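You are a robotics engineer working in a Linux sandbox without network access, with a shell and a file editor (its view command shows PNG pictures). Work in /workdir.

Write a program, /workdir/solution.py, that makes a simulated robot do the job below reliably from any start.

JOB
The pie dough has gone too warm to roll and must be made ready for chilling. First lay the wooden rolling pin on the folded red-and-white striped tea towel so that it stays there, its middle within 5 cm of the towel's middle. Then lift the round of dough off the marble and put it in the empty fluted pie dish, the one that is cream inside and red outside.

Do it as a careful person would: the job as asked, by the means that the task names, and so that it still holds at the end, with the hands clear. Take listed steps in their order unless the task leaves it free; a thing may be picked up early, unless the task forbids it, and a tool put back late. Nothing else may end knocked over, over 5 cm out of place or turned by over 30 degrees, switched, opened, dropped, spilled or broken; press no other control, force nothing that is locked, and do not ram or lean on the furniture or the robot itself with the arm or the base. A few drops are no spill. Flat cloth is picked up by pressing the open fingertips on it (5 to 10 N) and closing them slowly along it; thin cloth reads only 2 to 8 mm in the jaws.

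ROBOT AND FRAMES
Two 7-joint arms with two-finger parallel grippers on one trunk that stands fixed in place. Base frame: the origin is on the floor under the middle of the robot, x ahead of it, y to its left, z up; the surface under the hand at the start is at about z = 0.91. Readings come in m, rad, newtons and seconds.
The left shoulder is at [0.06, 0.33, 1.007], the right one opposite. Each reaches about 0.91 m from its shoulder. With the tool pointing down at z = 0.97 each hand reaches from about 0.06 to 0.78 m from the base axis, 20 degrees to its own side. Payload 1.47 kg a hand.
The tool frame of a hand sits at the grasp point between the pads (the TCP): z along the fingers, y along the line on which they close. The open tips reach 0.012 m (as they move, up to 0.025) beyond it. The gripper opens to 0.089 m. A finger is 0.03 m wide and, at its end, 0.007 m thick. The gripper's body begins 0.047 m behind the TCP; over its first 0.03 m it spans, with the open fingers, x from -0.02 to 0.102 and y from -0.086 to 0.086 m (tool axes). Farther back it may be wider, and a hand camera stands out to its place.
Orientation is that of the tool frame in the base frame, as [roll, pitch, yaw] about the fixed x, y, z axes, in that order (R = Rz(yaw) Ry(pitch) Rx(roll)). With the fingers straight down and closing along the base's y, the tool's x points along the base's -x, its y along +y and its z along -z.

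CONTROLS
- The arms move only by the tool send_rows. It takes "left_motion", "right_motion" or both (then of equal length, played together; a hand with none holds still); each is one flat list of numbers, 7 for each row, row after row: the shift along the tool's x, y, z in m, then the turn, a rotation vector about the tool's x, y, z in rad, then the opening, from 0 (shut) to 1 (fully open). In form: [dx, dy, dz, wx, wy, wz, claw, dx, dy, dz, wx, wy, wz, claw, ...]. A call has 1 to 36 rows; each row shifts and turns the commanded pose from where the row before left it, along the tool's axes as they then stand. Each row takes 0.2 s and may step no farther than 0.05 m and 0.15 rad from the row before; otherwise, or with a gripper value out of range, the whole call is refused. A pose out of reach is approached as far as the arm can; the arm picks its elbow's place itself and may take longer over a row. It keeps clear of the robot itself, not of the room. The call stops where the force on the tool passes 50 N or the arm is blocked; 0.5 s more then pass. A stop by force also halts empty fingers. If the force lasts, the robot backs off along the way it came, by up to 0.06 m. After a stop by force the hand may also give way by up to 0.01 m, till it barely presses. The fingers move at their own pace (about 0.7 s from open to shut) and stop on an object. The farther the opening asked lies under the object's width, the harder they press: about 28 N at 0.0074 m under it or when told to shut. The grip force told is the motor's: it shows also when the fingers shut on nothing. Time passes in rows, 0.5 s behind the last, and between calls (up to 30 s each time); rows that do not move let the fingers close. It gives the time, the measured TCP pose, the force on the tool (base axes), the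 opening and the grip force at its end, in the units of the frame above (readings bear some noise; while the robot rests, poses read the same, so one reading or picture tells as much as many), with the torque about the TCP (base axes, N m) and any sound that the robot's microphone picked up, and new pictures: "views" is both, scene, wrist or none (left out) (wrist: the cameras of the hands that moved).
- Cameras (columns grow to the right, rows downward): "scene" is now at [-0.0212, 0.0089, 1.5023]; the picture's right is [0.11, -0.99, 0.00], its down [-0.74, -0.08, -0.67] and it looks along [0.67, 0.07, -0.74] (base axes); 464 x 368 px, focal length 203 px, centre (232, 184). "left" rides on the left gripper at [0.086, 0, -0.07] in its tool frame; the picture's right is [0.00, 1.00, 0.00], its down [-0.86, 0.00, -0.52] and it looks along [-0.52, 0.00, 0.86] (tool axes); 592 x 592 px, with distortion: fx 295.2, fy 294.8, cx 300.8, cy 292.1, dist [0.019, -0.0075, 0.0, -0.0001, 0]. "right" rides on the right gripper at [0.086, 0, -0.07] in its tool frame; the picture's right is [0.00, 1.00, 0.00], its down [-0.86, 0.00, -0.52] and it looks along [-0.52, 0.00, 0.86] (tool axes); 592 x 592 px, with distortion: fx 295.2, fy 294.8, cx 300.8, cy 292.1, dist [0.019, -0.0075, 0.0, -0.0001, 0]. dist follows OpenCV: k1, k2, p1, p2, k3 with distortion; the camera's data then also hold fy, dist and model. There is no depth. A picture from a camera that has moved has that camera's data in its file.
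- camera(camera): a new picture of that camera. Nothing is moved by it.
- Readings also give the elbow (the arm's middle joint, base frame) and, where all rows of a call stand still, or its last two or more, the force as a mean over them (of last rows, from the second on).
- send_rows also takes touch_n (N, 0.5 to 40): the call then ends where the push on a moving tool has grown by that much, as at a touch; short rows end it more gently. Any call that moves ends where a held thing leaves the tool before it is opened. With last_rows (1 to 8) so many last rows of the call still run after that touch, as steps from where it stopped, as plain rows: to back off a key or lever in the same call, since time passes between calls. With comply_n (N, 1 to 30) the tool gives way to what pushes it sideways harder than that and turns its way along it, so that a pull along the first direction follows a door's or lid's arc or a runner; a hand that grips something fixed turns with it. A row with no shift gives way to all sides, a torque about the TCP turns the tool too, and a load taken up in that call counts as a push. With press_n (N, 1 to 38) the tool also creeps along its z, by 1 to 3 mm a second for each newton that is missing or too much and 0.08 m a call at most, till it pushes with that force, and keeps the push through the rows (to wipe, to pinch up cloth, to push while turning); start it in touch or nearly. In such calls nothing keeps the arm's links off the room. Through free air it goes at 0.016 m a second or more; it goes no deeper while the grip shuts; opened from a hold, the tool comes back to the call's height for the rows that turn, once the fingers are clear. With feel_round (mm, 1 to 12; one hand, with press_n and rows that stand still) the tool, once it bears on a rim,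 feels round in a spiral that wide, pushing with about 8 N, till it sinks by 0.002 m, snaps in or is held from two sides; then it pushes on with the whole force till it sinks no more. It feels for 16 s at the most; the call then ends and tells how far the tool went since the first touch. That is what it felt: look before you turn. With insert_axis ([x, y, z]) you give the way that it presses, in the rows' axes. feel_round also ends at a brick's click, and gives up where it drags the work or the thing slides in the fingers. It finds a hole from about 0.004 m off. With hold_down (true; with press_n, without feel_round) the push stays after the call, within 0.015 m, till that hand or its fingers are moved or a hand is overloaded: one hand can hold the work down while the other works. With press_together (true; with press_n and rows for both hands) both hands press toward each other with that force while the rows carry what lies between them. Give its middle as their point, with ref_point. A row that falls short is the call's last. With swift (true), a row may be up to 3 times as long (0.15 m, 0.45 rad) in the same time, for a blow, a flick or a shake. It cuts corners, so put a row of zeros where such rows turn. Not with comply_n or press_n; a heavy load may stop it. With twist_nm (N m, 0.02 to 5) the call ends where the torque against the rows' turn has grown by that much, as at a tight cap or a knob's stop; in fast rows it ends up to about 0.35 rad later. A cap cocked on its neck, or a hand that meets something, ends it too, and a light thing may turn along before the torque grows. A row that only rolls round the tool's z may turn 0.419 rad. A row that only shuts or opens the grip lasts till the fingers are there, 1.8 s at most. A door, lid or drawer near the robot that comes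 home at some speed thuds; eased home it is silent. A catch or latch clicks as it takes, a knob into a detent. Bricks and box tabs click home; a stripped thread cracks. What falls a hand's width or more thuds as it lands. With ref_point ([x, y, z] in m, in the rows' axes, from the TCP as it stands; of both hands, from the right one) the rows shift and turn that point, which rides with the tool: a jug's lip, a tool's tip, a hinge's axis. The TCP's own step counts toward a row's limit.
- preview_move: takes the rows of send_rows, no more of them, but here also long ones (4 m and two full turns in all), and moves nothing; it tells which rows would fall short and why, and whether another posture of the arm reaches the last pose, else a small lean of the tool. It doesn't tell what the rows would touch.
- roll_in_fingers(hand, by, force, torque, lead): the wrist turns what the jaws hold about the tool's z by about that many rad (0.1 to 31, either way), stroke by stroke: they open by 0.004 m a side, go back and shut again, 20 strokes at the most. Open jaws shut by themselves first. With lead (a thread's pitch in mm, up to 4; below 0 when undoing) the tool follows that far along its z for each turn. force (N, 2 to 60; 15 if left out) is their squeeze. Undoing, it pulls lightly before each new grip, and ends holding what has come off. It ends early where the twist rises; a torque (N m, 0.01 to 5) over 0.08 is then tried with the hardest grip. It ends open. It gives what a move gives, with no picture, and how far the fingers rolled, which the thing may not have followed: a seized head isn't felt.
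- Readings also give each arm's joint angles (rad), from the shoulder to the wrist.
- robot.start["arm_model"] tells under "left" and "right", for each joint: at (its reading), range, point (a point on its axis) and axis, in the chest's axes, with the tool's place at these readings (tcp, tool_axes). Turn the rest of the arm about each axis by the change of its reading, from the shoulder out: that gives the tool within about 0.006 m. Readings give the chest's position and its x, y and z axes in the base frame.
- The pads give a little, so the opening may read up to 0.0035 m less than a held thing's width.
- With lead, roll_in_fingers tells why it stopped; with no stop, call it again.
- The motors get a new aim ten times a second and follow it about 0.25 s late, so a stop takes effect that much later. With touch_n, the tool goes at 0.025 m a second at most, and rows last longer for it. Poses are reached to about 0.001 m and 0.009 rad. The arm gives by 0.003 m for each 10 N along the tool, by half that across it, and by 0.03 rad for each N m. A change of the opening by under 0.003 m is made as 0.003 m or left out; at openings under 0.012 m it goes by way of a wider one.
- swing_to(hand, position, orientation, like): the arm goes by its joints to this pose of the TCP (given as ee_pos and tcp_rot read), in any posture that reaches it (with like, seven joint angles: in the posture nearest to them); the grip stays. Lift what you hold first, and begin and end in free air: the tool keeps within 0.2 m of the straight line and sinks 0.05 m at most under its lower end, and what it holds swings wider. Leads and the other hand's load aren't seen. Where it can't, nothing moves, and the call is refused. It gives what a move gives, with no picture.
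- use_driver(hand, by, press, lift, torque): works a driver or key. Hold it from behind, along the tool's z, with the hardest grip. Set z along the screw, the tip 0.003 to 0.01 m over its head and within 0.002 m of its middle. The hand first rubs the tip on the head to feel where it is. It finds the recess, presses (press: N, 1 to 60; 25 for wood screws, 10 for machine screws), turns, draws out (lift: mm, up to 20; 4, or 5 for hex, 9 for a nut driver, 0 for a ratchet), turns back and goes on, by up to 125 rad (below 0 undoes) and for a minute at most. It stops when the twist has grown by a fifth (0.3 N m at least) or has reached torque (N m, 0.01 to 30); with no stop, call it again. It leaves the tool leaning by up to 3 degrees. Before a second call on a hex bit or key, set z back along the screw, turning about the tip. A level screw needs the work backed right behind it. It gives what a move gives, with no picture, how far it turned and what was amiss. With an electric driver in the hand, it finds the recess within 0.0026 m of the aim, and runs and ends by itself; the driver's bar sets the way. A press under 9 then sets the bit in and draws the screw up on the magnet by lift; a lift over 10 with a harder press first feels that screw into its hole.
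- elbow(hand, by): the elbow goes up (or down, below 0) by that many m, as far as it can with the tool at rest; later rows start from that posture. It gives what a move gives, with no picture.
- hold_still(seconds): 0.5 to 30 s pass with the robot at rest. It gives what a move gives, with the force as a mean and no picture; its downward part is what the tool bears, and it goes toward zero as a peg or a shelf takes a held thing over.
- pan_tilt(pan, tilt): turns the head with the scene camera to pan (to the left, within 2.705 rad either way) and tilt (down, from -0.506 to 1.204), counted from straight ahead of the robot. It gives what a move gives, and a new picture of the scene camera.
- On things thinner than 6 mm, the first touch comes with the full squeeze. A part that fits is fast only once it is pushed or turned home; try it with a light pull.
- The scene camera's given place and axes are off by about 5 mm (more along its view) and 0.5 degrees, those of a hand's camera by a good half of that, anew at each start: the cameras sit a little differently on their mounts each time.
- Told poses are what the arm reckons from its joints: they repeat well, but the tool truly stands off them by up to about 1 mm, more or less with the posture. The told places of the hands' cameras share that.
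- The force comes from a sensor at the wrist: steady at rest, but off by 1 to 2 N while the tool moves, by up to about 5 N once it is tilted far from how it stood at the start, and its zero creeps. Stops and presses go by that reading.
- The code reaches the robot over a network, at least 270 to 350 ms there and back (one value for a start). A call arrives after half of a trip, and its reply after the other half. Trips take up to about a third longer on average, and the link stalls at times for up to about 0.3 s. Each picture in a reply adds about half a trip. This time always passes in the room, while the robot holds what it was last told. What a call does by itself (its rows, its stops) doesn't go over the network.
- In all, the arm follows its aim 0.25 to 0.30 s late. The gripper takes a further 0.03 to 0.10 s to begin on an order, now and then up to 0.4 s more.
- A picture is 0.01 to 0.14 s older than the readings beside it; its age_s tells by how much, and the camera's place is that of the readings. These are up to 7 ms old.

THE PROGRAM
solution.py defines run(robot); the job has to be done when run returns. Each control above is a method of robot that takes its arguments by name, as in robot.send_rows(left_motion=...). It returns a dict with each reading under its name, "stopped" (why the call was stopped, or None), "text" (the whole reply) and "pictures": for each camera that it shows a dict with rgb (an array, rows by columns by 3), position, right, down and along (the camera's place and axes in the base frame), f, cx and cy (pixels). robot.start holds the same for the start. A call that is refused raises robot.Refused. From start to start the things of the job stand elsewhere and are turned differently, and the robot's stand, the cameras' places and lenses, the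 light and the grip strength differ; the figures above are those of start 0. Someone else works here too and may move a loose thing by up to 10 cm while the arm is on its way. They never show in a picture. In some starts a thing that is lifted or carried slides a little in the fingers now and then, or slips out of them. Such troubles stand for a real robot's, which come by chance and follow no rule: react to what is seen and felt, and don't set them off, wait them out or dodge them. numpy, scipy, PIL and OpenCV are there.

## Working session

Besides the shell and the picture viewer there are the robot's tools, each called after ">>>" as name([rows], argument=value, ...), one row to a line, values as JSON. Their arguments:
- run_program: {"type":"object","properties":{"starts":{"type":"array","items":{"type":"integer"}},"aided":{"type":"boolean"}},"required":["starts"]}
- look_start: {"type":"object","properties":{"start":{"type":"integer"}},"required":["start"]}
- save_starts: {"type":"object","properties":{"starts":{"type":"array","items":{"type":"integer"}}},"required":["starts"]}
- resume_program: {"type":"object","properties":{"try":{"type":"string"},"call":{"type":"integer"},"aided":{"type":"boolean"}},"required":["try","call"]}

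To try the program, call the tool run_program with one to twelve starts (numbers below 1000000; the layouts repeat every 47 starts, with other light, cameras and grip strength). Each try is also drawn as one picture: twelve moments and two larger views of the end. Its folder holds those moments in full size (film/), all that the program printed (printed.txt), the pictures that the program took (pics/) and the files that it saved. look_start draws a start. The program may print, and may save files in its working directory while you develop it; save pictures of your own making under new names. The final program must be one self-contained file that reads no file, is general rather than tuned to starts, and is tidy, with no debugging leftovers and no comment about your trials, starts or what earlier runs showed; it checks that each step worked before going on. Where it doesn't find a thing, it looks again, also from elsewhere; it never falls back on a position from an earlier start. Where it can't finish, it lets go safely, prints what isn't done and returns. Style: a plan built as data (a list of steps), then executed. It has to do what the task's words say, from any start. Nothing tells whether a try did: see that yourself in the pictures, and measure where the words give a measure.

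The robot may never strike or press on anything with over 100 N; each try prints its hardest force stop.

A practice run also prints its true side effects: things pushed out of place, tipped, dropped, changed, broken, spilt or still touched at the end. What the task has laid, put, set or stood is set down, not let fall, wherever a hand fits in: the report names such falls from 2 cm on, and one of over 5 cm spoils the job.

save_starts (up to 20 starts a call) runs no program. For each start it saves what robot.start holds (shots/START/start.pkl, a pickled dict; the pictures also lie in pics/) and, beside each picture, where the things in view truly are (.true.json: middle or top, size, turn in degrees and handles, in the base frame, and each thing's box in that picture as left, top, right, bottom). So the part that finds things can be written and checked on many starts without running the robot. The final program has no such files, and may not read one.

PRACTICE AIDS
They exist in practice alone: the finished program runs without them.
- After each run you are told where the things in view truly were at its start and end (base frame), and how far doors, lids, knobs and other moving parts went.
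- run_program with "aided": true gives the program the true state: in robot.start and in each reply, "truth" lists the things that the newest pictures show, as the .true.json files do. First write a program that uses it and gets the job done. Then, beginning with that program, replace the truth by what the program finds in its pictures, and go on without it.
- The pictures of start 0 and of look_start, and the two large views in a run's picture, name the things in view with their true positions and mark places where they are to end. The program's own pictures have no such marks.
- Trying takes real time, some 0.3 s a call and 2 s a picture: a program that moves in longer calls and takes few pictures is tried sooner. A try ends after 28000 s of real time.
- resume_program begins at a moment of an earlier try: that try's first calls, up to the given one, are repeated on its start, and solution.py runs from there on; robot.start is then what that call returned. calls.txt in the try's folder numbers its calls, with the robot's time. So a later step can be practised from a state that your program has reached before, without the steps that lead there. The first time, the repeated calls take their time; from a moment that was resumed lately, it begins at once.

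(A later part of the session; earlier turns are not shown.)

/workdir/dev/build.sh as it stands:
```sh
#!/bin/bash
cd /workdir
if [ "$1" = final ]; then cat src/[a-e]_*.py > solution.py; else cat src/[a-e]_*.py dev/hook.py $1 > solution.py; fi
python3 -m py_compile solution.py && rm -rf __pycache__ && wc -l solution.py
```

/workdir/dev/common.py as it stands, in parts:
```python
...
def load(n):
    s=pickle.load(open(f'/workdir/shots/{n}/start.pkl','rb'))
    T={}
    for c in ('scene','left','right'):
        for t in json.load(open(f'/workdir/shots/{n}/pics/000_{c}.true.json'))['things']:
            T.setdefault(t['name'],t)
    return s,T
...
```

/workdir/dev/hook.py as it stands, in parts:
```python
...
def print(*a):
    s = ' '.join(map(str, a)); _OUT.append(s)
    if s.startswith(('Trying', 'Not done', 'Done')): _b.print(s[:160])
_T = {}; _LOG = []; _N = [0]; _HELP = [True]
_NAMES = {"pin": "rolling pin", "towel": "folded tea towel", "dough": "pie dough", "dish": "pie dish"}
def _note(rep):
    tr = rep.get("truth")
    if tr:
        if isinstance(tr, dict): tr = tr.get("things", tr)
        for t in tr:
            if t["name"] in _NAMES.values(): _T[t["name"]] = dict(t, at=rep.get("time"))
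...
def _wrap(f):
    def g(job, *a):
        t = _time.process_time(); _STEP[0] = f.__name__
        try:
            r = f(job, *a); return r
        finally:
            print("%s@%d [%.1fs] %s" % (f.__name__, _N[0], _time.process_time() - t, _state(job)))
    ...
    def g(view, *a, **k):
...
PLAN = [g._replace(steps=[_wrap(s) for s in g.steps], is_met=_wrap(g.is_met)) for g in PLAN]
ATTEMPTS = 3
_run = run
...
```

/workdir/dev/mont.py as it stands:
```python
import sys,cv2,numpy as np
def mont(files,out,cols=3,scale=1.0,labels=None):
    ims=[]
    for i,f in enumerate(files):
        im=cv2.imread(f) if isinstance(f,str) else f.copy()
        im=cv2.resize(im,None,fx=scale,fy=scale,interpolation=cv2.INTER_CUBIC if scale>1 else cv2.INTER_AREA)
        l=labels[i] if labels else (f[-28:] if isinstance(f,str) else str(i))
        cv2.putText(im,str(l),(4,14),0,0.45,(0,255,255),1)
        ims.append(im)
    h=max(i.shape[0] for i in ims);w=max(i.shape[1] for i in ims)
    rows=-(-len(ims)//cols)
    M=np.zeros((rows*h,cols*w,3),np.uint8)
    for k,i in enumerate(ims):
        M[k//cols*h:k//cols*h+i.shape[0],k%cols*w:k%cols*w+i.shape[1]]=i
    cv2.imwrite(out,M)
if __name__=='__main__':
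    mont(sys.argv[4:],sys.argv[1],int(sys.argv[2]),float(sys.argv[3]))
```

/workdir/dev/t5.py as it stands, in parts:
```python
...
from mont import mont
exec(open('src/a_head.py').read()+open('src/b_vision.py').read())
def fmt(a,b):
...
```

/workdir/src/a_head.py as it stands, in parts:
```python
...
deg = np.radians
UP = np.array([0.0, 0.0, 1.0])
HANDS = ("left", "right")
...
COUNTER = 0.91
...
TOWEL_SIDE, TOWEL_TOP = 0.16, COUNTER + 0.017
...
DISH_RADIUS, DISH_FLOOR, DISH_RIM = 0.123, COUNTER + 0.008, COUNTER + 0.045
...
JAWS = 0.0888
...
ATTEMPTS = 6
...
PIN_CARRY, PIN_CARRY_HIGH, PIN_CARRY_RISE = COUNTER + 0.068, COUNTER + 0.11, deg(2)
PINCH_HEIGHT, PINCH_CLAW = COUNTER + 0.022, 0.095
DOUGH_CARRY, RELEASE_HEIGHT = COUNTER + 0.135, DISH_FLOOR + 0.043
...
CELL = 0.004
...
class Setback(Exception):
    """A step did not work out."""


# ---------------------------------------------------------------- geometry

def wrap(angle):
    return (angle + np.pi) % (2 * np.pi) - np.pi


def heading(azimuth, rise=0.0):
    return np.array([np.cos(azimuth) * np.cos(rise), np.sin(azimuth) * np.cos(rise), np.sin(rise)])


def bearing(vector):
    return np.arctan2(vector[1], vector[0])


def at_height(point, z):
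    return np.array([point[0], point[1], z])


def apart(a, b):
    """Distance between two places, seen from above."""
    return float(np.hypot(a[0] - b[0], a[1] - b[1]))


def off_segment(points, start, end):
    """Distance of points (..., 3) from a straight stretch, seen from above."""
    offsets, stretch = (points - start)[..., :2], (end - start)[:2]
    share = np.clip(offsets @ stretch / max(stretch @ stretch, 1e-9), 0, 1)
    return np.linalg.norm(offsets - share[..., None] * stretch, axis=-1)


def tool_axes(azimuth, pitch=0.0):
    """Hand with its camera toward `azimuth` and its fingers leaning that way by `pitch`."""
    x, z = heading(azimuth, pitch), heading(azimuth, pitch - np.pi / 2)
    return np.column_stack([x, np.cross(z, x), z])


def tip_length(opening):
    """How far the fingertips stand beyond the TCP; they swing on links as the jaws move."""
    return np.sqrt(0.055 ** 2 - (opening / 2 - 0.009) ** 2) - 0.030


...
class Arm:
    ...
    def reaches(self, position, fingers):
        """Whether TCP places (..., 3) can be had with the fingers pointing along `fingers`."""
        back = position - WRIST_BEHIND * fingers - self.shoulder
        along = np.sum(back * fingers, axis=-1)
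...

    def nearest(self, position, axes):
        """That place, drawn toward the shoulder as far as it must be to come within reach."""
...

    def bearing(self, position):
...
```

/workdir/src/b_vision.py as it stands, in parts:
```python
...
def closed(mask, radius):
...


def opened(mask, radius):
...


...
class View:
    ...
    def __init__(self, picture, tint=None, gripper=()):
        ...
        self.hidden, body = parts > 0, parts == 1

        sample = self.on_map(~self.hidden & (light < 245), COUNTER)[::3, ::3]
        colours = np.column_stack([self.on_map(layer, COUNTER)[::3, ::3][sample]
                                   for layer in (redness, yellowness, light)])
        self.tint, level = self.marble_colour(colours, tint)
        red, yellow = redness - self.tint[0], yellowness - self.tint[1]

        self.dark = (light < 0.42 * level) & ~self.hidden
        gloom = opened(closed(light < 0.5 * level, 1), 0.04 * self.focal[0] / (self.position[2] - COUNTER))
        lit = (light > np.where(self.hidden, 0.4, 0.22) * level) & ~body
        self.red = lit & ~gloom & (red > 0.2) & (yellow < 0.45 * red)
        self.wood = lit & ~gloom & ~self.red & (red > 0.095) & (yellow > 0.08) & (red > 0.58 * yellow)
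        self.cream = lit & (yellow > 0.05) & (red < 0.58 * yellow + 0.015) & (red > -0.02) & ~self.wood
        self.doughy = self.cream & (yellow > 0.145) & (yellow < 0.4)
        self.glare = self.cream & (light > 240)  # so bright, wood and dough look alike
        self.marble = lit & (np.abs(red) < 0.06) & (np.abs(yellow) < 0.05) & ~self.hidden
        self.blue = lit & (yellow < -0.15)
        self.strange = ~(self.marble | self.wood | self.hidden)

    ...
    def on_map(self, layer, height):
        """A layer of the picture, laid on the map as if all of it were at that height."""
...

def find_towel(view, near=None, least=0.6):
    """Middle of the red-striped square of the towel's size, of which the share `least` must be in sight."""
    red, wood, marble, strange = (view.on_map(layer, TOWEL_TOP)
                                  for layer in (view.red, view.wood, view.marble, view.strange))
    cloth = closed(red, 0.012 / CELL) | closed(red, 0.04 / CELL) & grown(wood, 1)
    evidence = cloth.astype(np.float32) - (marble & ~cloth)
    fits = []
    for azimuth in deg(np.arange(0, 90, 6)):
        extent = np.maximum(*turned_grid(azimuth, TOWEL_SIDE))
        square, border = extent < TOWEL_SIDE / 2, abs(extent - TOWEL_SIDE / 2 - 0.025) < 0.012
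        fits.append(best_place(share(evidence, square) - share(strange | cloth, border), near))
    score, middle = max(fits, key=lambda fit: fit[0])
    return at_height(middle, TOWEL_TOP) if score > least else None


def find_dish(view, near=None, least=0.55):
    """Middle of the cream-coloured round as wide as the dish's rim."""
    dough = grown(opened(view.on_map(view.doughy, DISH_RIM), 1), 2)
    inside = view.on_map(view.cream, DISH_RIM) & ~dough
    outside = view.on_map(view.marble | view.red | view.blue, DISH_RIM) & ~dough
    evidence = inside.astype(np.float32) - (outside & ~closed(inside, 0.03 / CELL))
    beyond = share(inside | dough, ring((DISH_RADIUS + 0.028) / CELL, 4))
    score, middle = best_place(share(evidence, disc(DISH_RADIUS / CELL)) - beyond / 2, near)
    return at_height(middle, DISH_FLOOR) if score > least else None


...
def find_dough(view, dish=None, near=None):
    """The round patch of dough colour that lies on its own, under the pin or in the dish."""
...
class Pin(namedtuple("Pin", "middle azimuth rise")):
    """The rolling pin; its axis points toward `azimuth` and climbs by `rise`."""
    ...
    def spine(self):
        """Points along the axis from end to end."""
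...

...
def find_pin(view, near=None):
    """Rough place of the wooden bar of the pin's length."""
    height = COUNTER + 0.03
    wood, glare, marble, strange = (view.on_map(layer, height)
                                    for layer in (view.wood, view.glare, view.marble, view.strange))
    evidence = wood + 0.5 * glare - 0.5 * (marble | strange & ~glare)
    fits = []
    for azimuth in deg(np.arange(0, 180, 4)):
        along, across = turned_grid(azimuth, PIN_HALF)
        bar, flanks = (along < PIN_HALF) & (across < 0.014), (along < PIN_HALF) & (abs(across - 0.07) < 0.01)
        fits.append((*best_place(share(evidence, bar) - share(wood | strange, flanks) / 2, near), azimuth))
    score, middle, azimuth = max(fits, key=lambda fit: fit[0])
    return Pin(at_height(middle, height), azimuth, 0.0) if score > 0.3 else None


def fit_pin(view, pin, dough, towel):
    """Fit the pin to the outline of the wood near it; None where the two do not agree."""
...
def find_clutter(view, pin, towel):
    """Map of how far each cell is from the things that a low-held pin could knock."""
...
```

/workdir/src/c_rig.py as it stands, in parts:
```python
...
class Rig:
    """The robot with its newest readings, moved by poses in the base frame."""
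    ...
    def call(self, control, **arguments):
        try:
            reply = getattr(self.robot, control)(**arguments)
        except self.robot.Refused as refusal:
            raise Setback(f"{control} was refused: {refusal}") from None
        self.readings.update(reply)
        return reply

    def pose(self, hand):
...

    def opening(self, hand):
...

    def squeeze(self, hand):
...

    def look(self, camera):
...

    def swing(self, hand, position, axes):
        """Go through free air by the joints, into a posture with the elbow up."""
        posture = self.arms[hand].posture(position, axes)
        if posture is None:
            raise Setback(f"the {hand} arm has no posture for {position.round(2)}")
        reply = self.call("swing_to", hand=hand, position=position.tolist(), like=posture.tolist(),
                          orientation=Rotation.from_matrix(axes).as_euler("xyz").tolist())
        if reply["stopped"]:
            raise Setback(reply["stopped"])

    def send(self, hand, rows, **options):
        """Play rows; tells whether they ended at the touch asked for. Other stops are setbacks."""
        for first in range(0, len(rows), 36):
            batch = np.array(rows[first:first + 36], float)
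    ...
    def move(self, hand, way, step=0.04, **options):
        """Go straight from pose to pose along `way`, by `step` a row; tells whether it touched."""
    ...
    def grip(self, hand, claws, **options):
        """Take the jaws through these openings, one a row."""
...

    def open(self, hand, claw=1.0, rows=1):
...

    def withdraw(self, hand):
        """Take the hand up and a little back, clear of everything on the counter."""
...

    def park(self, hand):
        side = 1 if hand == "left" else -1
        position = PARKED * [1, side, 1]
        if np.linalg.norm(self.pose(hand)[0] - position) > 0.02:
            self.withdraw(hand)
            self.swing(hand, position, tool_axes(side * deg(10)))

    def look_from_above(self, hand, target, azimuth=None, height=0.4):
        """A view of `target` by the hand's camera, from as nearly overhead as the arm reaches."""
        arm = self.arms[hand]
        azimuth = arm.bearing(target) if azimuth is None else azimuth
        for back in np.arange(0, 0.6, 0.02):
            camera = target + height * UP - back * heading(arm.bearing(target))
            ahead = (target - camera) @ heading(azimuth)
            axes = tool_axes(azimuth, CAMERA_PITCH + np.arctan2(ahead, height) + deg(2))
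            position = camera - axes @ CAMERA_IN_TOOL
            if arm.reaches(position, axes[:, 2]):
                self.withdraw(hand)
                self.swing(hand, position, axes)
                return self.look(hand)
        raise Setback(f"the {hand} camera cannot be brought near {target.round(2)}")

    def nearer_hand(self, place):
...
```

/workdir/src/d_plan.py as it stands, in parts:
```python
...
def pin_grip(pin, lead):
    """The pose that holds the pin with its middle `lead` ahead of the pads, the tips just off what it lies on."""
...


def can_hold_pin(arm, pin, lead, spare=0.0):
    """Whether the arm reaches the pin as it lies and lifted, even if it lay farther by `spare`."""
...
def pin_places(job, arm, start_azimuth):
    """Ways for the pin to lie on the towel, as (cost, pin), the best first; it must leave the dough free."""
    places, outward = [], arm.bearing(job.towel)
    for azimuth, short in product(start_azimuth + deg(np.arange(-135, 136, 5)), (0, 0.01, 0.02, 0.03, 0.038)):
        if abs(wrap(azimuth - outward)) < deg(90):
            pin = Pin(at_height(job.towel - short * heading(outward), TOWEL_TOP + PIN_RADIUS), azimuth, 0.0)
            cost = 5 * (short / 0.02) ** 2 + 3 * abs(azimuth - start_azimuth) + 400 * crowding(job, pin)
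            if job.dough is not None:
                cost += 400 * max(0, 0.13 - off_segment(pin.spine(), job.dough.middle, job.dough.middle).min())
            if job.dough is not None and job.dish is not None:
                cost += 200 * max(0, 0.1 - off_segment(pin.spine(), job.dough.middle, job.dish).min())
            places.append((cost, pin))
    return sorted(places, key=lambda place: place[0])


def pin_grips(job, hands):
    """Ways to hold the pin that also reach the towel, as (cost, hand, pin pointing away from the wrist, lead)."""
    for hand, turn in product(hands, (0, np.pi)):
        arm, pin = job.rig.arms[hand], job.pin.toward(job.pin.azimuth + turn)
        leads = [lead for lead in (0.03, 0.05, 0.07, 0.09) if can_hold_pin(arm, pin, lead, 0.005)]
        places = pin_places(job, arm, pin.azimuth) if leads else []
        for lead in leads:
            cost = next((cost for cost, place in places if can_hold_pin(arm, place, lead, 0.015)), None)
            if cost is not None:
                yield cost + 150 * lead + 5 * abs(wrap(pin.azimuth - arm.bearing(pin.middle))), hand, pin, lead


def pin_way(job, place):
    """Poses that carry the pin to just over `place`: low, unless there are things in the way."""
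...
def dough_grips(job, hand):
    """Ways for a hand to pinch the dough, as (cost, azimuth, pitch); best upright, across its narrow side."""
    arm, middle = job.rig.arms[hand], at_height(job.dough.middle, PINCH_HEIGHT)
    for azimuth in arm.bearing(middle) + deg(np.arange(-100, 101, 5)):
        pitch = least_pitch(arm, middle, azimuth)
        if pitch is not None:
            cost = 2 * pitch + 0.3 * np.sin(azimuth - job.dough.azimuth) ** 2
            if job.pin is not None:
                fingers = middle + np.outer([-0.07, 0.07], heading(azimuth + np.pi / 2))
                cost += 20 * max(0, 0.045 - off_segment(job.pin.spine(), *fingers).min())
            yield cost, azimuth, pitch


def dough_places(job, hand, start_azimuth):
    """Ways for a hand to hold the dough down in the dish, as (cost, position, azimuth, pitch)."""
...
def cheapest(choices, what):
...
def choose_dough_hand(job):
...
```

```bash
cd /workdir && python3 - <<'EOF'
p='src/b_vision.py';s=open(p).read()
s=s.replace('''        self.dark = (light < 0.42 * level) & ~self.hidden
        gloom = opened(closed(light < 0.5 * level, 1), 0.04 * self.focal[0] / (self.position[2] - COUNTER))
''','''        self.dim, self.dark = light < 0.5 * level, (light < 0.42 * level) & ~self.hidden
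''')
s=s.replace("lit & ~gloom & ","lit & ")
s=s.replace('''    cloth = closed(red, 0.012 / CELL) |''','''    if near is None:
        gloom = opened(closed(view.on_map(view.dim, TOWEL_TOP), 1), 0.04 / CELL)
        red, wood = red & ~gloom, wood & ~gloom
    cloth = closed(red, 0.012 / CELL) |''')
s=s.replace("for layer in (view.wood, view.glare, view.marble, view.strange))","for layer in (view.wood & ~view.dark, view.glare, view.marble, view.strange))")
s=s.replace("def find_towel(view, near=None, least=0.6):","def find_towel(view, near=None, least=0.25):")
s=s.replace("def find_dish(view, near=None, least=0.55):","def find_dish(view, near=None, least=0.45):")
open(p,'w').write(s)

p='src/a_head.py';s=open(p).read()
s=s.replace('''    """A step did not work out."""
''','''    """A step did not work out."""


class Refusal(Setback):
    """The robot would not begin a move."""
''')
open(p,'w').write(s)

p='src/c_rig.py';s=open(p).read()
s=s.replace('raise Setback(f"{control} was refused: {refusal}") from None','raise Refusal(f"{control} was refused: {refusal}") from None')
s=s.replace('''    def swing(self, hand, position, axes):
        """Go through free air by the joints, into a posture with the elbow up."""
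        posture''','''    def swing(self, hand, position, axes):
        """Go through free air by the joints; by way of a pose halfway, if the robot finds no way at once."""
        try:
            self.swing_at_once(hand, position, axes)
        except Refusal:
            start, start_axes = self.pose(hand)
            halfway = at_height((start + position) / 2, max(start[2], position[2]))
            halfway_axes = Rotation.from_matrix([start_axes, axes]).mean().as_matrix()
            self.swing_at_once(hand, self.arms[hand].nearest(halfway, halfway_axes), halfway_axes)
            self.swing_at_once(hand, position, axes)

    def swing_at_once(self, hand, position, axes):
        posture''')
s=s.replace('''    def look_from_above(self, hand, target, azimuth=None, height=0.4):
        """A view of `target` by the hand's camera, from as nearly overhead as the arm reaches."""
        arm = self.arms[hand]
''','''    def look_from_head(self, pan=0.0):
        """A view of the counter with both arms out of the way."""
        for hand in HANDS:
            self.park(hand)
        self.call("pan_tilt", pan=pan, tilt=0.75)
        return self.look("scene")

    def look_from_above(self, hand, target, height, azimuth=None):
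        """A view of `target` by the hand's camera, from as nearly overhead as the arm reaches."""
        self.park("left" if hand == "right" else "right")
        arm = self.arms[hand]
''')
s=s.replace('''        if np.linalg.norm(self.pose(hand)[0] - position) > 0.02:
            self.withdraw(hand)
            self.swing(hand, position, tool_axes(side * deg(10)))''','''        axes = tool_axes(side * deg(10))
        if np.linalg.norm(self.pose(hand)[0] - position) > 0.02 or not np.allclose(self.pose(hand)[1], axes, atol=0.2):
            self.withdraw(hand)
            self.swing(hand, position, axes)''')
open(p,'w').write(s)

p='src/d_plan.py';s=open(p).read()
s=s.replace("(0, 0.01, 0.02, 0.03, 0.038)","(0, 0.01, 0.02, 0.027, 0.034)")
s=s.replace("(0.03, 0.05, 0.07, 0.09)","(0.03, 0.05, 0.07, 0.09, 0.11)")
s=s.replace('''            if job.pin is not None:
                fingers = middle + np.outer([-0.07, 0.07], heading(azimuth + np.pi / 2))
                cost += 20 * max(0, 0.045 - off_segment(job.pin.spine(), *fingers).min())
''','''            fingers = middle + np.outer([-0.07, 0.07], heading(azimuth + np.pi / 2))
            cost += 20 * max(0, 0.045 - off_segment(job.pin.spine(), *fingers).min())
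            cost += 20 * sum(max(0, 0.03 - abs(apart(finger, job.dish) - DISH_RADIUS)) for finger in fingers)
''')
open(p,'w').write(s)
EOF
cat > src/e_steps.py <<'EOF'

# ---------------------------------------------------------------- looking round

class Job:
    """Where the things were last seen, and how the working hand deals with them."""

    def __init__(self, robot):
        self.rig = Rig(robot)
        self.pin = self.towel = self.dough = self.dish = self.clutter = None
        self.hand = self.lead = self.pitch = self.place = self.taken_from = None

    @property
    def arm(self):
        return self.rig.arms[self.hand]


# Where to look from: the head with its pan, or a hand over a spot of the counter.
LOOKOUTS = [("head", 0.0), ("right", (0.7, -0.2)), ("left", (0.55, 0.3)), ("head", 0.45),
            ("left", (0.8, 0.1)), ("head", -0.45), ("right", (0.45, -0.2))]


def survey(job, needed, first):
    """Find the things that are needed afresh, trying the lookouts in turn from the one numbered `first`."""
    found = dict.fromkeys(("towel", "dish", "dough", "pin"))
    for camera, where in LOOKOUTS[first:] + LOOKOUTS[:first]:
        if camera == "head":
            view = job.rig.look_from_head(where)
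        else:
            view = job.rig.look_from_above(camera, at_height(where, COUNTER), 0.42)
        dish = find_dish(view) if found["dish"] is None else found["dish"]
        sights = {"towel": find_towel(view), "dish": dish, "dough": find_dough(view, dish), "pin": find_pin(view)}
        found = {thing: sights[thing] if place is None else place for thing, place in found.items()}
        missing = [thing for thing in needed if found[thing] is None]
        if not missing:
            for thing, place in found.items():
                if thing in needed or getattr(job, thing) is None:
                    setattr(job, thing, place)
            return
    raise Setback("cannot find the " + " or the ".join(missing))


def seen(thing, name):
    if thing is None:
        raise Setback(f"the {name} is not where it was")
    return thing


# ---------------------------------------------------------------- steps for the pin

def look_at_pin(job, hand):
    """Measure the pin from above, with the camera square to it so that no finger hides it."""
    outward = job.rig.arms[hand].bearing(job.pin.middle)
    view = job.rig.look_from_above(hand, job.pin.middle, 0.4, outward + wrap(4 * (job.pin.azimuth - outward)) / 4)
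    job.dough = find_dough(view, job.dish) or job.dough
    job.pin = seen(fit_pin(view, seen(find_pin(view, job.pin.middle), "pin"), job.dough, job.towel), "pin")
    return view


def size_up_towel(job):
    """See what stands round the towel, and measure it from above."""
    job.clutter = find_clutter(job.rig.look_from_head(), job.pin, job.towel)
    view = job.rig.look_from_above(job.rig.nearer_hand(job.towel), job.towel, 0.35)
    job.towel = seen(find_towel(view, job.towel, least=0.4), "towel")


def size_up_pin(job):
    """Choose the hand, measure the pin with that hand's camera, and choose the grip."""
    job.hand = cheapest(pin_grips(job, HANDS), "the pin or the towel")[1]
    look_at_pin(job, job.hand)
    _, _, job.pin, job.lead = cheapest(pin_grips(job, [job.hand]), "the pin or the towel")


def reach_for_pin(job):
    """Look again from close by, and lower the open fingers round the pin till the gripper rests on it."""
    rig, hand = job.rig, job.hand
    position, axes = pin_grip(job.pin, job.lead)
    rig.move(hand, [(job.arm.nearest(position + 0.1 * UP, axes), axes)])
    pin = fit_pin(rig.look(hand), job.pin, job.dough, job.towel)
    job.pin = seen(pin if pin and apart(pin.middle, job.pin.middle) < 0.02 else None, "pin")
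    position, axes = pin_grip(job.pin, job.lead)
    rig.move(hand, [(position + 0.04 * UP, axes)], step=0.03)
    rig.move(hand, [(position - 0.003 * UP, axes)], step=0.003, touch_n=4)
    if rig.pose(hand)[0][2] > position[2] + 0.012:
        raise Setback("the hand met something over the pin")


def check_pin_is_held(job):
    if not 0.033 < job.rig.opening(job.hand) < 0.046:
        raise Setback("the pin is not in the fingers")


def lift_pin(job):
    job.rig.grip(job.hand, [0.7, 0.55, 0.45, 0.0, 0.0])
    check_pin_is_held(job)
    job.taken_from = job.rig.pose(job.hand)
    job.pin = Pin(at_height(job.pin.middle, PIN_CARRY), job.pin.azimuth, PIN_CARRY_RISE)
    job.rig.move(job.hand, [pin_grip(job.pin, job.lead)], step=0.008)
    check_pin_is_held(job)


def carry_pin(job):
    """Bring the pin over the towel, and follow the towel if it is seen elsewhere from there."""
    for _ in range(4):
        places = pin_places(job, job.arm, job.pin.azimuth)
        job.place = cheapest((entry for entry in places if can_hold_pin(job.arm, entry[1], job.lead)), "the towel")[1]
        job.rig.move(job.hand, pin_way(job, job.place), step=0.025)
        job.pin = job.place
        check_pin_is_held(job)
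        towel = seen(find_towel(job.rig.look(job.hand), job.towel, least=0.2), "towel")
        if apart(towel, job.towel) < 0.022:
            return
        job.towel = towel


def set_pin_down(job):
    position, axes = pin_grip(job.place, job.lead)
    job.rig.move(job.hand, [(position + 0.018 * UP, axes), (position - 0.008 * UP, axes)], step=0.003, touch_n=6)
    if job.rig.pose(job.hand)[0][2] > position[2] + 0.015:
        raise Setback("the pin met something over the towel")
    job.rig.open(job.hand, rows=8)
    job.taken_from = None
    job.rig.withdraw(job.hand)


def pin_is_laid(job):
    if apart(job.pin.middle, job.towel) > 0.12:
        return False
    view = look_at_pin(job, job.rig.nearer_hand(job.pin.middle))
    job.towel = seen(find_towel(view, job.towel, least=0.4), "towel")
    return apart(job.pin.middle, job.towel) < 0.043


# ---------------------------------------------------------------- steps for the dough

def size_up_dish(job):
    view = job.rig.look_from_above(job.rig.nearer_hand(job.dish), job.dish, 0.35)
    job.dish = seen(find_dish(view, job.dish), "dish")


def size_up_dough(job):
    job.hand = choose_dough_hand(job)
    view = job.rig.look_from_above(job.hand, job.dough.middle, 0.3)
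    job.dough = seen(find_dough(view, job.dish, job.dough.middle), "dough")


def reach_for_dough(job):
    """Look again from close by, and bring the open fingertips down on the dough."""
    rig, hand = job.rig, job.hand
    _, azimuth, job.pitch = cheapest(dough_grips(job, hand), "the dough")
    axes = tool_axes(azimuth, job.pitch)
    rig.move(hand, [(job.arm.nearest(job.dough.middle + 0.1 * UP, axes), axes)])
    dough = find_dough(rig.look(hand), job.dish, job.dough.middle)
    seen(dough if dough and apart(dough.middle, job.dough.middle) < 0.015 else None, "dough")
    tips = at_height(job.dough.middle, PINCH_HEIGHT - tip_length(JAWS) + 0.015 * np.sin(job.pitch))
    position = tips - tip_length(JAWS) * axes[:, 2]
    rig.move(hand, [(position + 0.04 * UP, axes)], step=0.03)
    rig.move(hand, [(position, axes)], step=0.005, touch_n=8)


def check_dough_is_held(job):
    if job.rig.squeeze(job.hand) < 2:
        raise Setback("the dough is not in the fingers")


def pinch_dough(job):
    """Press the open tips on the dough and close them slowly along it."""
    job.rig.grip(job.hand, [1.0] * 6 + [*np.linspace(1, PINCH_CLAW, 20)], press_n=7.5)
    check_dough_is_held(job)
    job.taken_from = job.rig.pose(job.hand)


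def dough_way(job, azimuth):
    """Poses that take the hanging dough from where the hand is to over its place in the dish."""
    position, axes = job.rig.pose(job.hand)
    _, job.place, goal_azimuth, goal_pitch = cheapest(dough_places(job, job.hand, azimuth), "the dish")
    way = [(position + rise * UP, axes) for rise in (0.015, 0.045) if position[2] < RELEASE_HEIGHT]
    for share in (0.2, 0.6, 1.0):
        axes = tool_axes(azimuth + share * wrap(goal_azimuth - azimuth), job.pitch + share * (goal_pitch - job.pitch))
        way.append((at_height(position + share * (job.place - position), DOUGH_CARRY), axes))
    job.pitch = goal_pitch
    return [(job.arm.nearest(position, axes), axes) for position, axes in way]


def carry_dough(job):
    """Bring the dough over the dish, and follow the dish if it is seen elsewhere from there."""
    rig, hand = job.rig, job.hand
    for _ in range(4):
        rig.move(hand, dough_way(job, bearing(rig.pose(hand)[1][:, 0])))
        check_dough_is_held(job)
        dish = seen(find_dish(rig.look(hand), job.dish, least=0.25), "dish")
        if apart(dish, job.dish) < 0.015:
            return
        job.dish = dish


def set_dough_down(job):
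    rig, hand = job.rig, job.hand
    axes = rig.pose(hand)[1]
    rig.move(hand, [(job.arm.nearest(job.place + rise * UP, axes), axes) for rise in (0.03, 0)], step=0.02)
    rig.open(hand, 0.5, rows=3)
    job.taken_from = None
    rig.withdraw(hand)
    rig.open(hand)


def dough_is_in_dish(job):
    if apart(job.dough.middle, job.dish) > 0.15 and job.place is None:
        return False
    view = job.rig.look_from_above(job.rig.nearer_hand(job.dish), job.dish, 0.3)
    job.dish = seen(find_dish(view, job.dish), "dish")
    job.dough = seen(find_dough(view, job.dish, job.dish), "dough")
    return apart(job.dough.middle, job.dish) < 0.06


def let_go(job):
    """After a setback: put back what is still held, open the hand and take it clear."""
    rig, hand, taken_from = job.rig, job.hand, job.taken_from
    job.taken_from = None
    if hand is None:
        return
    if taken_from and rig.squeeze(hand) > 2 and rig.opening(hand) > 0.005:
        (position, axes), (source, source_axes) = rig.pose(hand), taken_from
        height = max(position[2], source[2] + 0.04)
        with suppress(Setback):
            rig.move(hand, [(at_height(position, height), axes), (at_height(source, height), source_axes)], step=0.025)
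        position, axes = rig.pose(hand)
        with suppress(Setback):
            rig.move(hand, [(at_height(position, source[2] + 0.002), axes)], step=0.004, touch_n=6)
    if rig.opening(hand) < JAWS - 0.003:
        rig.open(hand, rows=5)
    rig.withdraw(hand)


# ---------------------------------------------------------------- the plan

Goal = namedtuple("Goal", "words things steps is_met")

PIN_STEPS = [size_up_towel, size_up_pin, reach_for_pin, lift_pin, carry_pin, set_pin_down]
DOUGH_STEPS = [size_up_dish, size_up_dough, reach_for_dough, pinch_dough, carry_dough, set_dough_down]

PLAN = [
    Goal("lay the rolling pin on the tea towel", ("pin", "towel"), PIN_STEPS, pin_is_laid),
    Goal("put the dough in the pie dish", ("dough", "dish"), DOUGH_STEPS, dough_is_in_dish),
    Goal("make sure that the pin has stayed on the towel", ("pin", "towel"), PIN_STEPS, pin_is_laid),
]


def pursue(job, goal):
    """Take a goal's steps until a look shows that it is met; tells whether it is."""
    for attempt in range(ATTEMPTS):
        try:
            job.place = None
            survey(job, goal.things, first=attempt // 2)
            if goal.is_met(job):
                return True
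            for step in goal.steps:
                step(job)
            if goal.is_met(job):
                return True
            raise Setback("it does not lie as it should")
        except Setback as setback:
            print(f"Setback while trying to {goal.words}: {setback}.")
            with suppress(Setback):
                let_go(job)
    return False


def run(robot):
    job = Job(robot)
    undone = list(PLAN)
    while undone and pursue(job, undone[0]):
        undone.pop(0)
    for hand in HANDS:
        with suppress(Setback):
            job.rig.park(hand)
    print("Not done: " + "; ".join(goal.words for goal in undone) + "." if undone else "Done.")
EOF
python3 - <<'EOF'
p='/workdir/dev/hook.py';s=open(p).read()
s=s.replace("('Trying', 'Not done', 'Done')","('Setback', 'Not done', 'Done')").replace("_HELP = [True]","_HELP = [False]").replace("ATTEMPTS = 3","ATTEMPTS = 4")
s=s.replace("def g(job, *a):","def g(job, *a, **k):").replace("r = f(job, *a); return r","r = f(job, *a, **k); return r")
open(p,'w').write(s)
EOF
dev/build.sh; cat dev/x1.py; cat runs/014_start0/calls.txt | sed -n 28,34p | cut -c1-150
```

```text
1065 solution.py

def _pin():
    t=_T['rolling pin'];print('      pin',t['centre'],t['yaw'],t['tilt'],t['foot_top_z'],'rise~%.1f'%np.degrees(np.arcsin((t['foot_top_z'][1]-t['foot_top_z'][0]-0.042)/0.5)))
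def run(robot):
    _note(robot.start)
    job=Job(robot);rig=job.rig;h='right'
    for x in HANDS: rig.park(x)
    pin=Pin(np.array(_T['rolling pin']['centre']),deg(88),deg(4))
    def G(pitch,e=0.03,up=0.0,rise=None):
        p=pin.slid(-e)
        if rise is not None: p=p._replace(rise=rise)
        pos,ax=pin_grip(p,deg(pitch));return pos+up*UP,ax
    rig.swing(h,*G(50,up=0.15))
    for pitch in (52,57,62):
        rig.move(h,[G(pitch,up=0.03)])
        t=rig.move(h,[G(pitch,up=-0.004)],step=0.002,touch_n=3,views='both')
        print('pitch',pitch,'touched',t,'above plan',rig.pose(h)[0]-G(pitch)[0]);_pin()
        rig.move(h,[G(pitch,up=0.03)])
    rig.move(h,[G(48,up=0.03)]);rig.move(h,[G(48)],step=0.005,touch_n=4)
    rig.grip(h,[0.7,0.55,0.45,0,0],views='both');_pin()
    rig.move(h,[G(48,up=0.12,rise=0)],step=0.01,views='both');_pin()
    rig.call('hold_still',seconds=3);rig.look(h);_pin()
    for pitch in (52,56,60):
        rig.move(h,[G(pitch,up=0.12,rise=0)],views='both');print(pitch);_pin()
28 63.8 s send_rows
29 70.1 s send_rows
30 74.0 s send_rows
31 74.3 s camera
32 76.5 s send_rows
33 78.6 s send_rows
34 80.3 s send_rows
```

```bash
cd /workdir && python3 - <<'EOF'
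p='src/e_steps.py';s=open(p).read()
s=s.replace("    if apart(job.dough.middle, job.dish) > 0.15 and job.place is None:","    if apart(job.dough.middle, job.dish) > 0.15:")
s=s.replace("            job.place = None\n","")
s=s.replace('''    rig.open(hand, 0.5, rows=3)
    job.taken_from = None
''','''    rig.open(hand, 0.5, rows=3)
    job.dough, job.taken_from = job.dough._replace(middle=job.place), None
''')
open(p,'w').write(s)
EOF
wc -l src/*; python3 - <<'EOF'
import pickle
s=pickle.load(open('/workdir/shots/0/start.pkl','rb'))
open('/workdir/dev/model.py','w').write("\n_MODEL=%r\n"%{k:s[k] for k in ('arm_model','chest position')})
EOF
cat dev/model.py > dev/x2.py; cat >> dev/x2.py <<'EOF'
def _d(tag):
    t=_T['pie dough'];u=_T['pie dish'];_b.print(tag,t['centre'],t['top_z'],{k:v for k,v in t.items() if k not in('name','centre','top_z','box','at')},'dish',u['centre'])
def run(robot):
    for k,v in _MODEL.items(): robot.start.setdefault(k,v)
    _note(robot.start);job=Job(robot);rig=job.rig;h='left';rig.claws[h]=PINCH_CLAW
    p,ax=rig.pose(h)
    rig.move(h,[(at_height(p,0.961),ax)],step=0.02,views='wrist');_d('0.961')
    rig.move(h,[(at_height(p,0.942),ax)],step=0.004,touch_n=5,views='wrist');_d('low')
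    rig.grip(h,[PINCH_CLAW]*3+[*np.linspace(PINCH_CLAW,1,20)],press_n=5,views='wrist');_d('spread')
    rig.withdraw(h);rig.look_from_above(h,at_height(p,0.92),0.3);_d('end')
    _b.print('\n'.join(_OUT))
EOF
dev/build.sh dev/x2.py
```

```text
  153 src/a_head.py
  310 src/b_vision.py
  133 src/c_rig.py
  113 src/d_plan.py
  275 src/e_steps.py
  984 total
1077 solution.py
```

>>> resume_program(try="014_start0", call=31, aided=true)

```text
start 0: the program ran to its end; ended at 90 s after 6 calls; force stops 0; side effects: none; picture: runs/015_start0/film.png
truly, at the start (base frame, m): rolling pin middle [0.564, -0.131, 0.942], turned -91.0 degrees; folded tea towel middle [0.851, 0.094, 0.918], turned -27.0 degrees; pie dough middle [0.562, -0.079, 0.918]; pie dish middle [0.398, 0.3, 0.932], turned -95.0 degrees; front left hob knob middle [0.438, -0.628, 0.924], turned to 0.0 degrees (shut 0.0, open 180.0)
truly, at the end (base frame, m): rolling pin middle [0.852, 0.093, 0.947], turned -32.0 degrees; folded tea towel middle [0.851, 0.094, 0.918], turned -27.0 degrees; pie dough middle [0.349, 0.304, 0.93]; pie dish middle [0.398, 0.3, 0.932], turned -95.0 degrees; front left hob knob middle [0.438, -0.628, 0.924], turned to 0.0 degrees (shut 0.0, open 180.0); back left hob knob middle [0.438, -0.718, 0.924], turned to 0.0 degrees (shut 0.0, open 180.0); flour bowl middle [0.73, 0.33, 0.944], turned -90.0 degrees; egg wash ramekin middle [0.69, 0.475, 0.933], turned -90.0 degrees; oven mode dial middle [0.274, -0.562, 0.817], turned to 0.0 degrees (shut 0.0, open 270.0); back right hob knob middle [0.438, -0.808, 0.924], turned to 0.0 degrees (shut 0.0, open 180.0); pastry strip middle [0.386, 0.696, 0.916]; pastry strip middle [0.433, 0.696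, 0.916]
truly, parts that move: front left hob knob turns from 0 (shut) to 180 (open) degrees: 0 at the start, 0 to 0 on the way, 0 at the end; back left hob knob turns from 0 (shut) to 180 (open) degrees: 0 at the start, 0 to 0 on the way, 0 at the end; oven mode dial turns from 0 (shut) to 270 (open) degrees: 0 at the start, 0 to 0 on the way, 0 at the end; baking unit top drawer slides from 0 (shut) to 420 (open) mm: 0 at the start, 0 to 0 on the way, 0 at the end; back right hob knob turns from 0 (shut) to 180 (open) degrees: 0 at the start, 0 to 0 on the way, 0 at the end
0.961 [0.403, 0.301, 0.931] 0.974 {'corners': [[0.439, 0.231, 0.923], [0.427, 0.377, 0.927], [0.376, 0.375, 0.923], [0.372, 0.237, 0.926]]} dish [0.398, 0.3, 0.932]
low [0.403, 0.3, 0.928] 0.969 {'corners': [[0.44, 0.229, 0.924], [0.427, 0.377, 0.927], [0.376, 0.375, 0.923], [0.372, 0.236, 0.927]]} dish [0.398, 0.3, 0.932]
spread [0.403, 0.3, 0.928] 0.965 {'corners': [[0.442, 0.233, 0.92], [0.427, 0.377, 0.927], [0.361, 0.355, 0.924], [0.387, 0.226, 0.924]]} dish [0.398, 0.3, 0.932]
end [0.349, 0.304, 0.93] 0.965 {'corners': [[0.407, 0.263, 0.923], [0.335, 0.385, 0.929], [0.264, 0.293, 0.965], [0.381, 0.228, 0.923]]} dish [0.398, 0.3, 0.932]
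    1 t 76.2 send_ l p[0.403 0.301 0.962] F[-0.7 -0.5  0.8] w0.0100 g5.9 e1.30 q[ 0.1 -0.4 -0.   2.5 -0.   1.1 -1.4] 
    2 t 78.2 send_ l p[0.404 0.3   0.955] F[-0.8 -0.3  2. ] w0.0100 g6.3 e1.30 q[ 0.1 -0.4 -0.1  2.5 -0.   1.1 -1.4] stopped in row 4 (left hand): the force on the tool changed by as much as was asked; the c
    3 t 84.5 send_ l p[0.404 0.3   0.934] F[-0.6 -0.3  0.6] w0.0888 g0.1 e1.30 q[ 0.1 -0.4 -0.1  2.5 -0.   1.  -1.4] 
    4 t 86.7 send_ l p[0.403 0.3   1.081] F[-0.6  0.   0.3] w0.0888 g0.2 e1.29 q[ 0.2 -0.4 -0.1  2.1 -0.   1.5 -1.4] 
    5 t 89.4 swing l p[0.37  0.303 1.115] F[-0.6 -0.3 -0.2] w0.0888 g0.0 e1.20 q[ 0.1 -1.1  0.   2.6  0.   1.   0. ]
```

```bash
cd /workdir && ls runs/015_start0/pics; python3 - <<'EOF'
import sys,glob,cv2;sys.path.insert(0,'dev')
from mont import mont
f=sorted(glob.glob('runs/015_start0/pics/*_left.png'))
mont([cv2.imread(x) for x in f],'dev/m1.png',5,0.65,[x.split('/')[-1] for x in f])
EOF
```

```text
042_left.json
042_left.png
043_left.json
043_left.png
045_left.json
045_left.png
046_left.json
046_left.png
050_left.json
050_left.png
```

View /workdir/dev/m1.png

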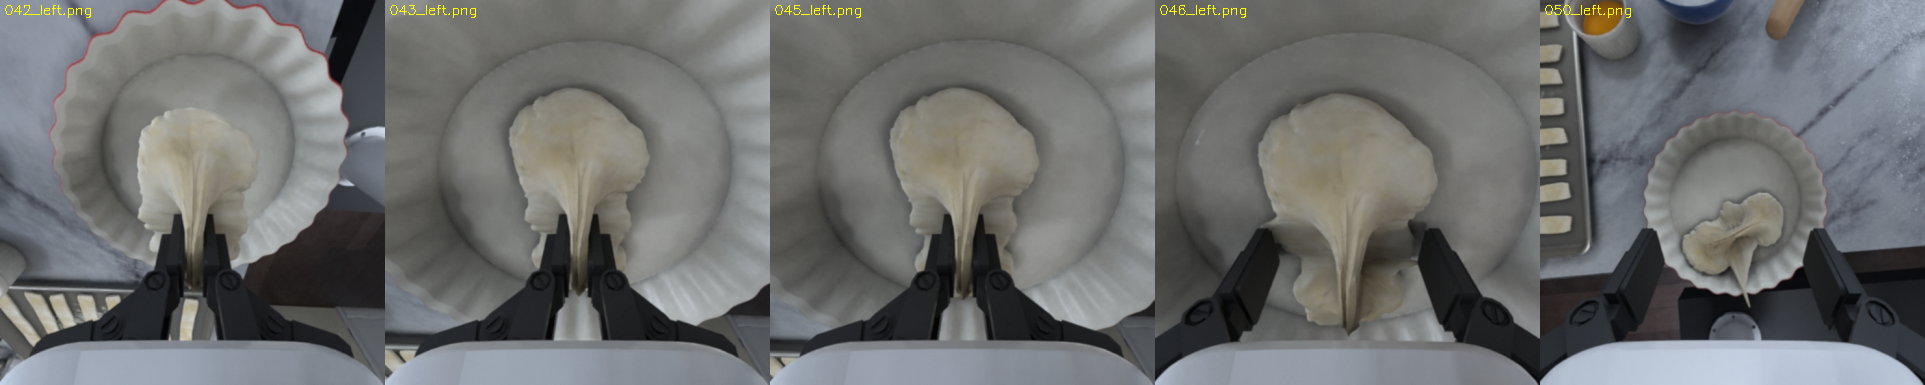

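```bash
cd /workdir && grep -E "^ +(2[4-9]|3[0-3]) " runs/014_start0/debug.txt | cut -c1-120; cat dev/model.py > dev/x2.py; cat >> dev/x2.py <<'EOF'
def _d(tag):
    t=_T['pie dough'];_b.print(tag,t['centre'],t['top_z'],np.array(t['corners'])[:,2])
def run(robot):
    for k,v in _MODEL.items(): robot.start.setdefault(k,v)
    _note(robot.start);job=Job(robot);rig=job.rig;h='left';W=0.058
    p,ax=rig.pose(h)
    rig.open(h,W/JAWS)
    rig.move(h,[(at_height(p,0.932+tip_length(W)-tip_length(JAWS)),ax)],step=0.005,touch_n=8)
    rig.grip(h,[W/JAWS]*6+[*np.linspace(W/JAWS,PINCH_CLAW,14)],press_n=7.5,views='wrist');_d('pinch')
    p,ax=rig.pose(h);D=np.array([0.398,0.3,0])
    rig.move(h,[(p+.015*UP,ax),(p+.045*UP,ax),(at_height(p+.2*(D-p),1.045),ax),(at_height(D,1.045),ax)],views='both');_d('carry')
    rig.move(h,[(at_height(D,0.98),ax),(at_height(D,0.952),ax)],step=0.015);_d('low')
    rig.open(h,0.5,rows=3);rig.withdraw(h);rig.open(h);rig.look_from_above(h,at_height(D,0.92),0.3);_d('end')
    _b.print('\n'.join(x[:75] for x in _OUT))
EOF
dev/build.sh dev/x2.py
```

```text
   25 t 58.5 send_ l p[ 0.559 -0.079  1.029] F[-0.4 -0.1  0.3] w0.0888 g0.1 e1.20 q[ 0.6  0.7  0.2  0.9 -0.1  1.6 -0.8] 
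   27 t 61.2 send_ l p[ 0.559 -0.079  0.971] F[-0.1 -0.3  0.1] w0.0888 g0.0 e1.21 q[ 0.5  0.7  0.2  1.1 -0.1  1.4 -0.8] 
   28 t 63.8 send_ l p[ 0.561 -0.08   0.935] F[-0.7 -0.1  3.5] w0.0888 g0.2 e1.21 q[ 0.5  0.7  0.2  1.2 -0.1  1.3 -0.8] 
   29 t 70.1 send_ l p[ 0.562 -0.08   0.942] F[-0.2 -0.6  7.2] w0.0126 g14.9 e1.20 q[ 0.5  0.7  0.2  1.2 -0.2  1.3 -0.8]
   30 t 74.0 send_ l p[0.403 0.301 1.039] F[-0.5 -0.2 -2.1] w0.0104 g6.3 e1.29 q[ 0.1 -0.5 -0.   2.3 -0.   1.3 -1.4] 
   32 t 76.5 send_ l p[0.398 0.302 0.962] F[-0.7 -0.3  0.7] w0.0100 g5.8 e1.29 q[ 0.1 -0.4 -0.1  2.5 -0.   1.1 -1.4] 
   33 t 78.6 send_ l p[0.398 0.302 0.961] F[-0.6 -0.4  0.2] w0.0440 g0.1 e1.29 q[ 0.1 -0.4 -0.1  2.5 -0.   1.1 -1.4] 
1080 solution.py
```

>>> resume_program(try="014_start0", call=27, aided=true)

```text
start 0: the program ran to its end; ended at 87 s after 10 calls; force stops 0; side effects: none; picture: runs/016_start0/film.png
truly, at the start (base frame, m): rolling pin middle [0.564, -0.131, 0.942], turned -91.0 degrees; folded tea towel middle [0.851, 0.094, 0.918], turned -27.0 degrees; pie dough middle [0.562, -0.079, 0.918]; pie dish middle [0.398, 0.3, 0.932], turned -95.0 degrees; front left hob knob middle [0.438, -0.628, 0.924], turned to 0.0 degrees (shut 0.0, open 180.0)
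truly, at the end (base frame, m): rolling pin middle [0.852, 0.093, 0.947], turned -32.0 degrees; folded tea towel middle [0.851, 0.094, 0.918], turned -27.0 degrees; pie dough middle [0.399, 0.299, 0.926]; pie dish middle [0.398, 0.3, 0.932], turned -95.0 degrees; front left hob knob middle [0.438, -0.628, 0.924], turned to 0.0 degrees (shut 0.0, open 180.0); back left hob knob middle [0.438, -0.718, 0.924], turned to 0.0 degrees (shut 0.0, open 180.0); flour bowl middle [0.73, 0.33, 0.944], turned -90.0 degrees; egg wash ramekin middle [0.69, 0.475, 0.933], turned -90.0 degrees; oven mode dial middle [0.274, -0.562, 0.817], turned to 0.0 degrees (shut 0.0, open 270.0); back right hob knob middle [0.438, -0.808, 0.924], turned to 0.0 degrees (shut 0.0, open 180.0); pastry strip middle [0.386, 0.696, 0.916]; pastry strip middle [0.433, 0.696, 0.916]
truly, parts that move: front left hob knob turns from 0 (shut) to 180 (open) degrees: 0 at the start, 0 to 0 on the way, 0 at the end; back left hob knob turns from 0 (shut) to 180 (open) degrees: 0 at the start, 0 to 0 on the way, 0 at the end; oven mode dial turns from 0 (shut) to 270 (open) degrees: 0 at the start, 0 to 0 on the way, 0 at the end; baking unit top drawer slides from 0 (shut) to 420 (open) mm: 0 at the start, 0 to 0 on the way, 0 at the end; back right hob knob turns from 0 (shut) to 180 (open) degrees: 0 at the start, 0 to 0 on the way, 0 at the end
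pinch [0.563, -0.08, 0.919] 0.942 [0.913 0.921 0.918 0.921]
carry [0.396, 0.3, 0.995] 1.047 [0.969 0.989 0.993 0.974]
low [0.399, 0.299, 0.926] 0.961 [0.924 0.927 0.925 0.928]
end [0.399, 0.299, 0.926] 0.959 [0.924 0.927 0.925 0.928]
    1 t 62.5 send_ l p[ 0.56  -0.079  0.971] F[-0.4 -0.3  0.1] w0.0577 g0.1
    2 t 64.7 send_ l p[ 0.56  -0.08   0.945] F[-0.9 -0.1  4.9] w0.0585 g1.5
    3 t 71.8 send_ l p[ 0.561 -0.08   0.943] F[-0.6  0.   7.2] w0.0107 g9.9
    4 t 75.7 send_ l p[0.397 0.3   1.042] F[-0.5 -0.4 -1.7] w0.0096 g3.6 e1
    5 t 78.4 send_ l p[0.398 0.3   0.955] F[-0.4 -0.4  3.8] w0.0096 g3.5 e1
    6 t 80.5 send_ l p[0.398 0.3   0.953] F[-0.9 -0.2  0.8] w0.0448 g0.0 e1
    7 t 82.4 send_ l p[0.397 0.299 1.079] F[-0.5 -0.2 -0.1] w0.0448 g0.1 e1
    8 t 83.9 send_ l p[0.398 0.3   1.08 ] F[-0.8 -0.2  0.1] w0.0888 g0.1 e1
    9 t 86.7 swing l p[0.364 0.303 1.114] F[-0.2 -0.4 -0.2] w0.0888 g0.1 e1
```

```bash
cd /workdir && python3 - <<'EOF'
import sys,glob,cv2;sys.path.insert(0,'dev')
from mont import mont
f=sorted(glob.glob('runs/016_start0/pics/*_left.png'))[-3:]+[sorted(glob.glob('runs/014_start0/pics/*_left.png'))[-1]]
mont([cv2.imread(x) for x in f],'dev/m1.png',4,0.7,[x[5:8]+x.split('/')[-1] for x in f])
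EOF
```

```text
(no output)
```

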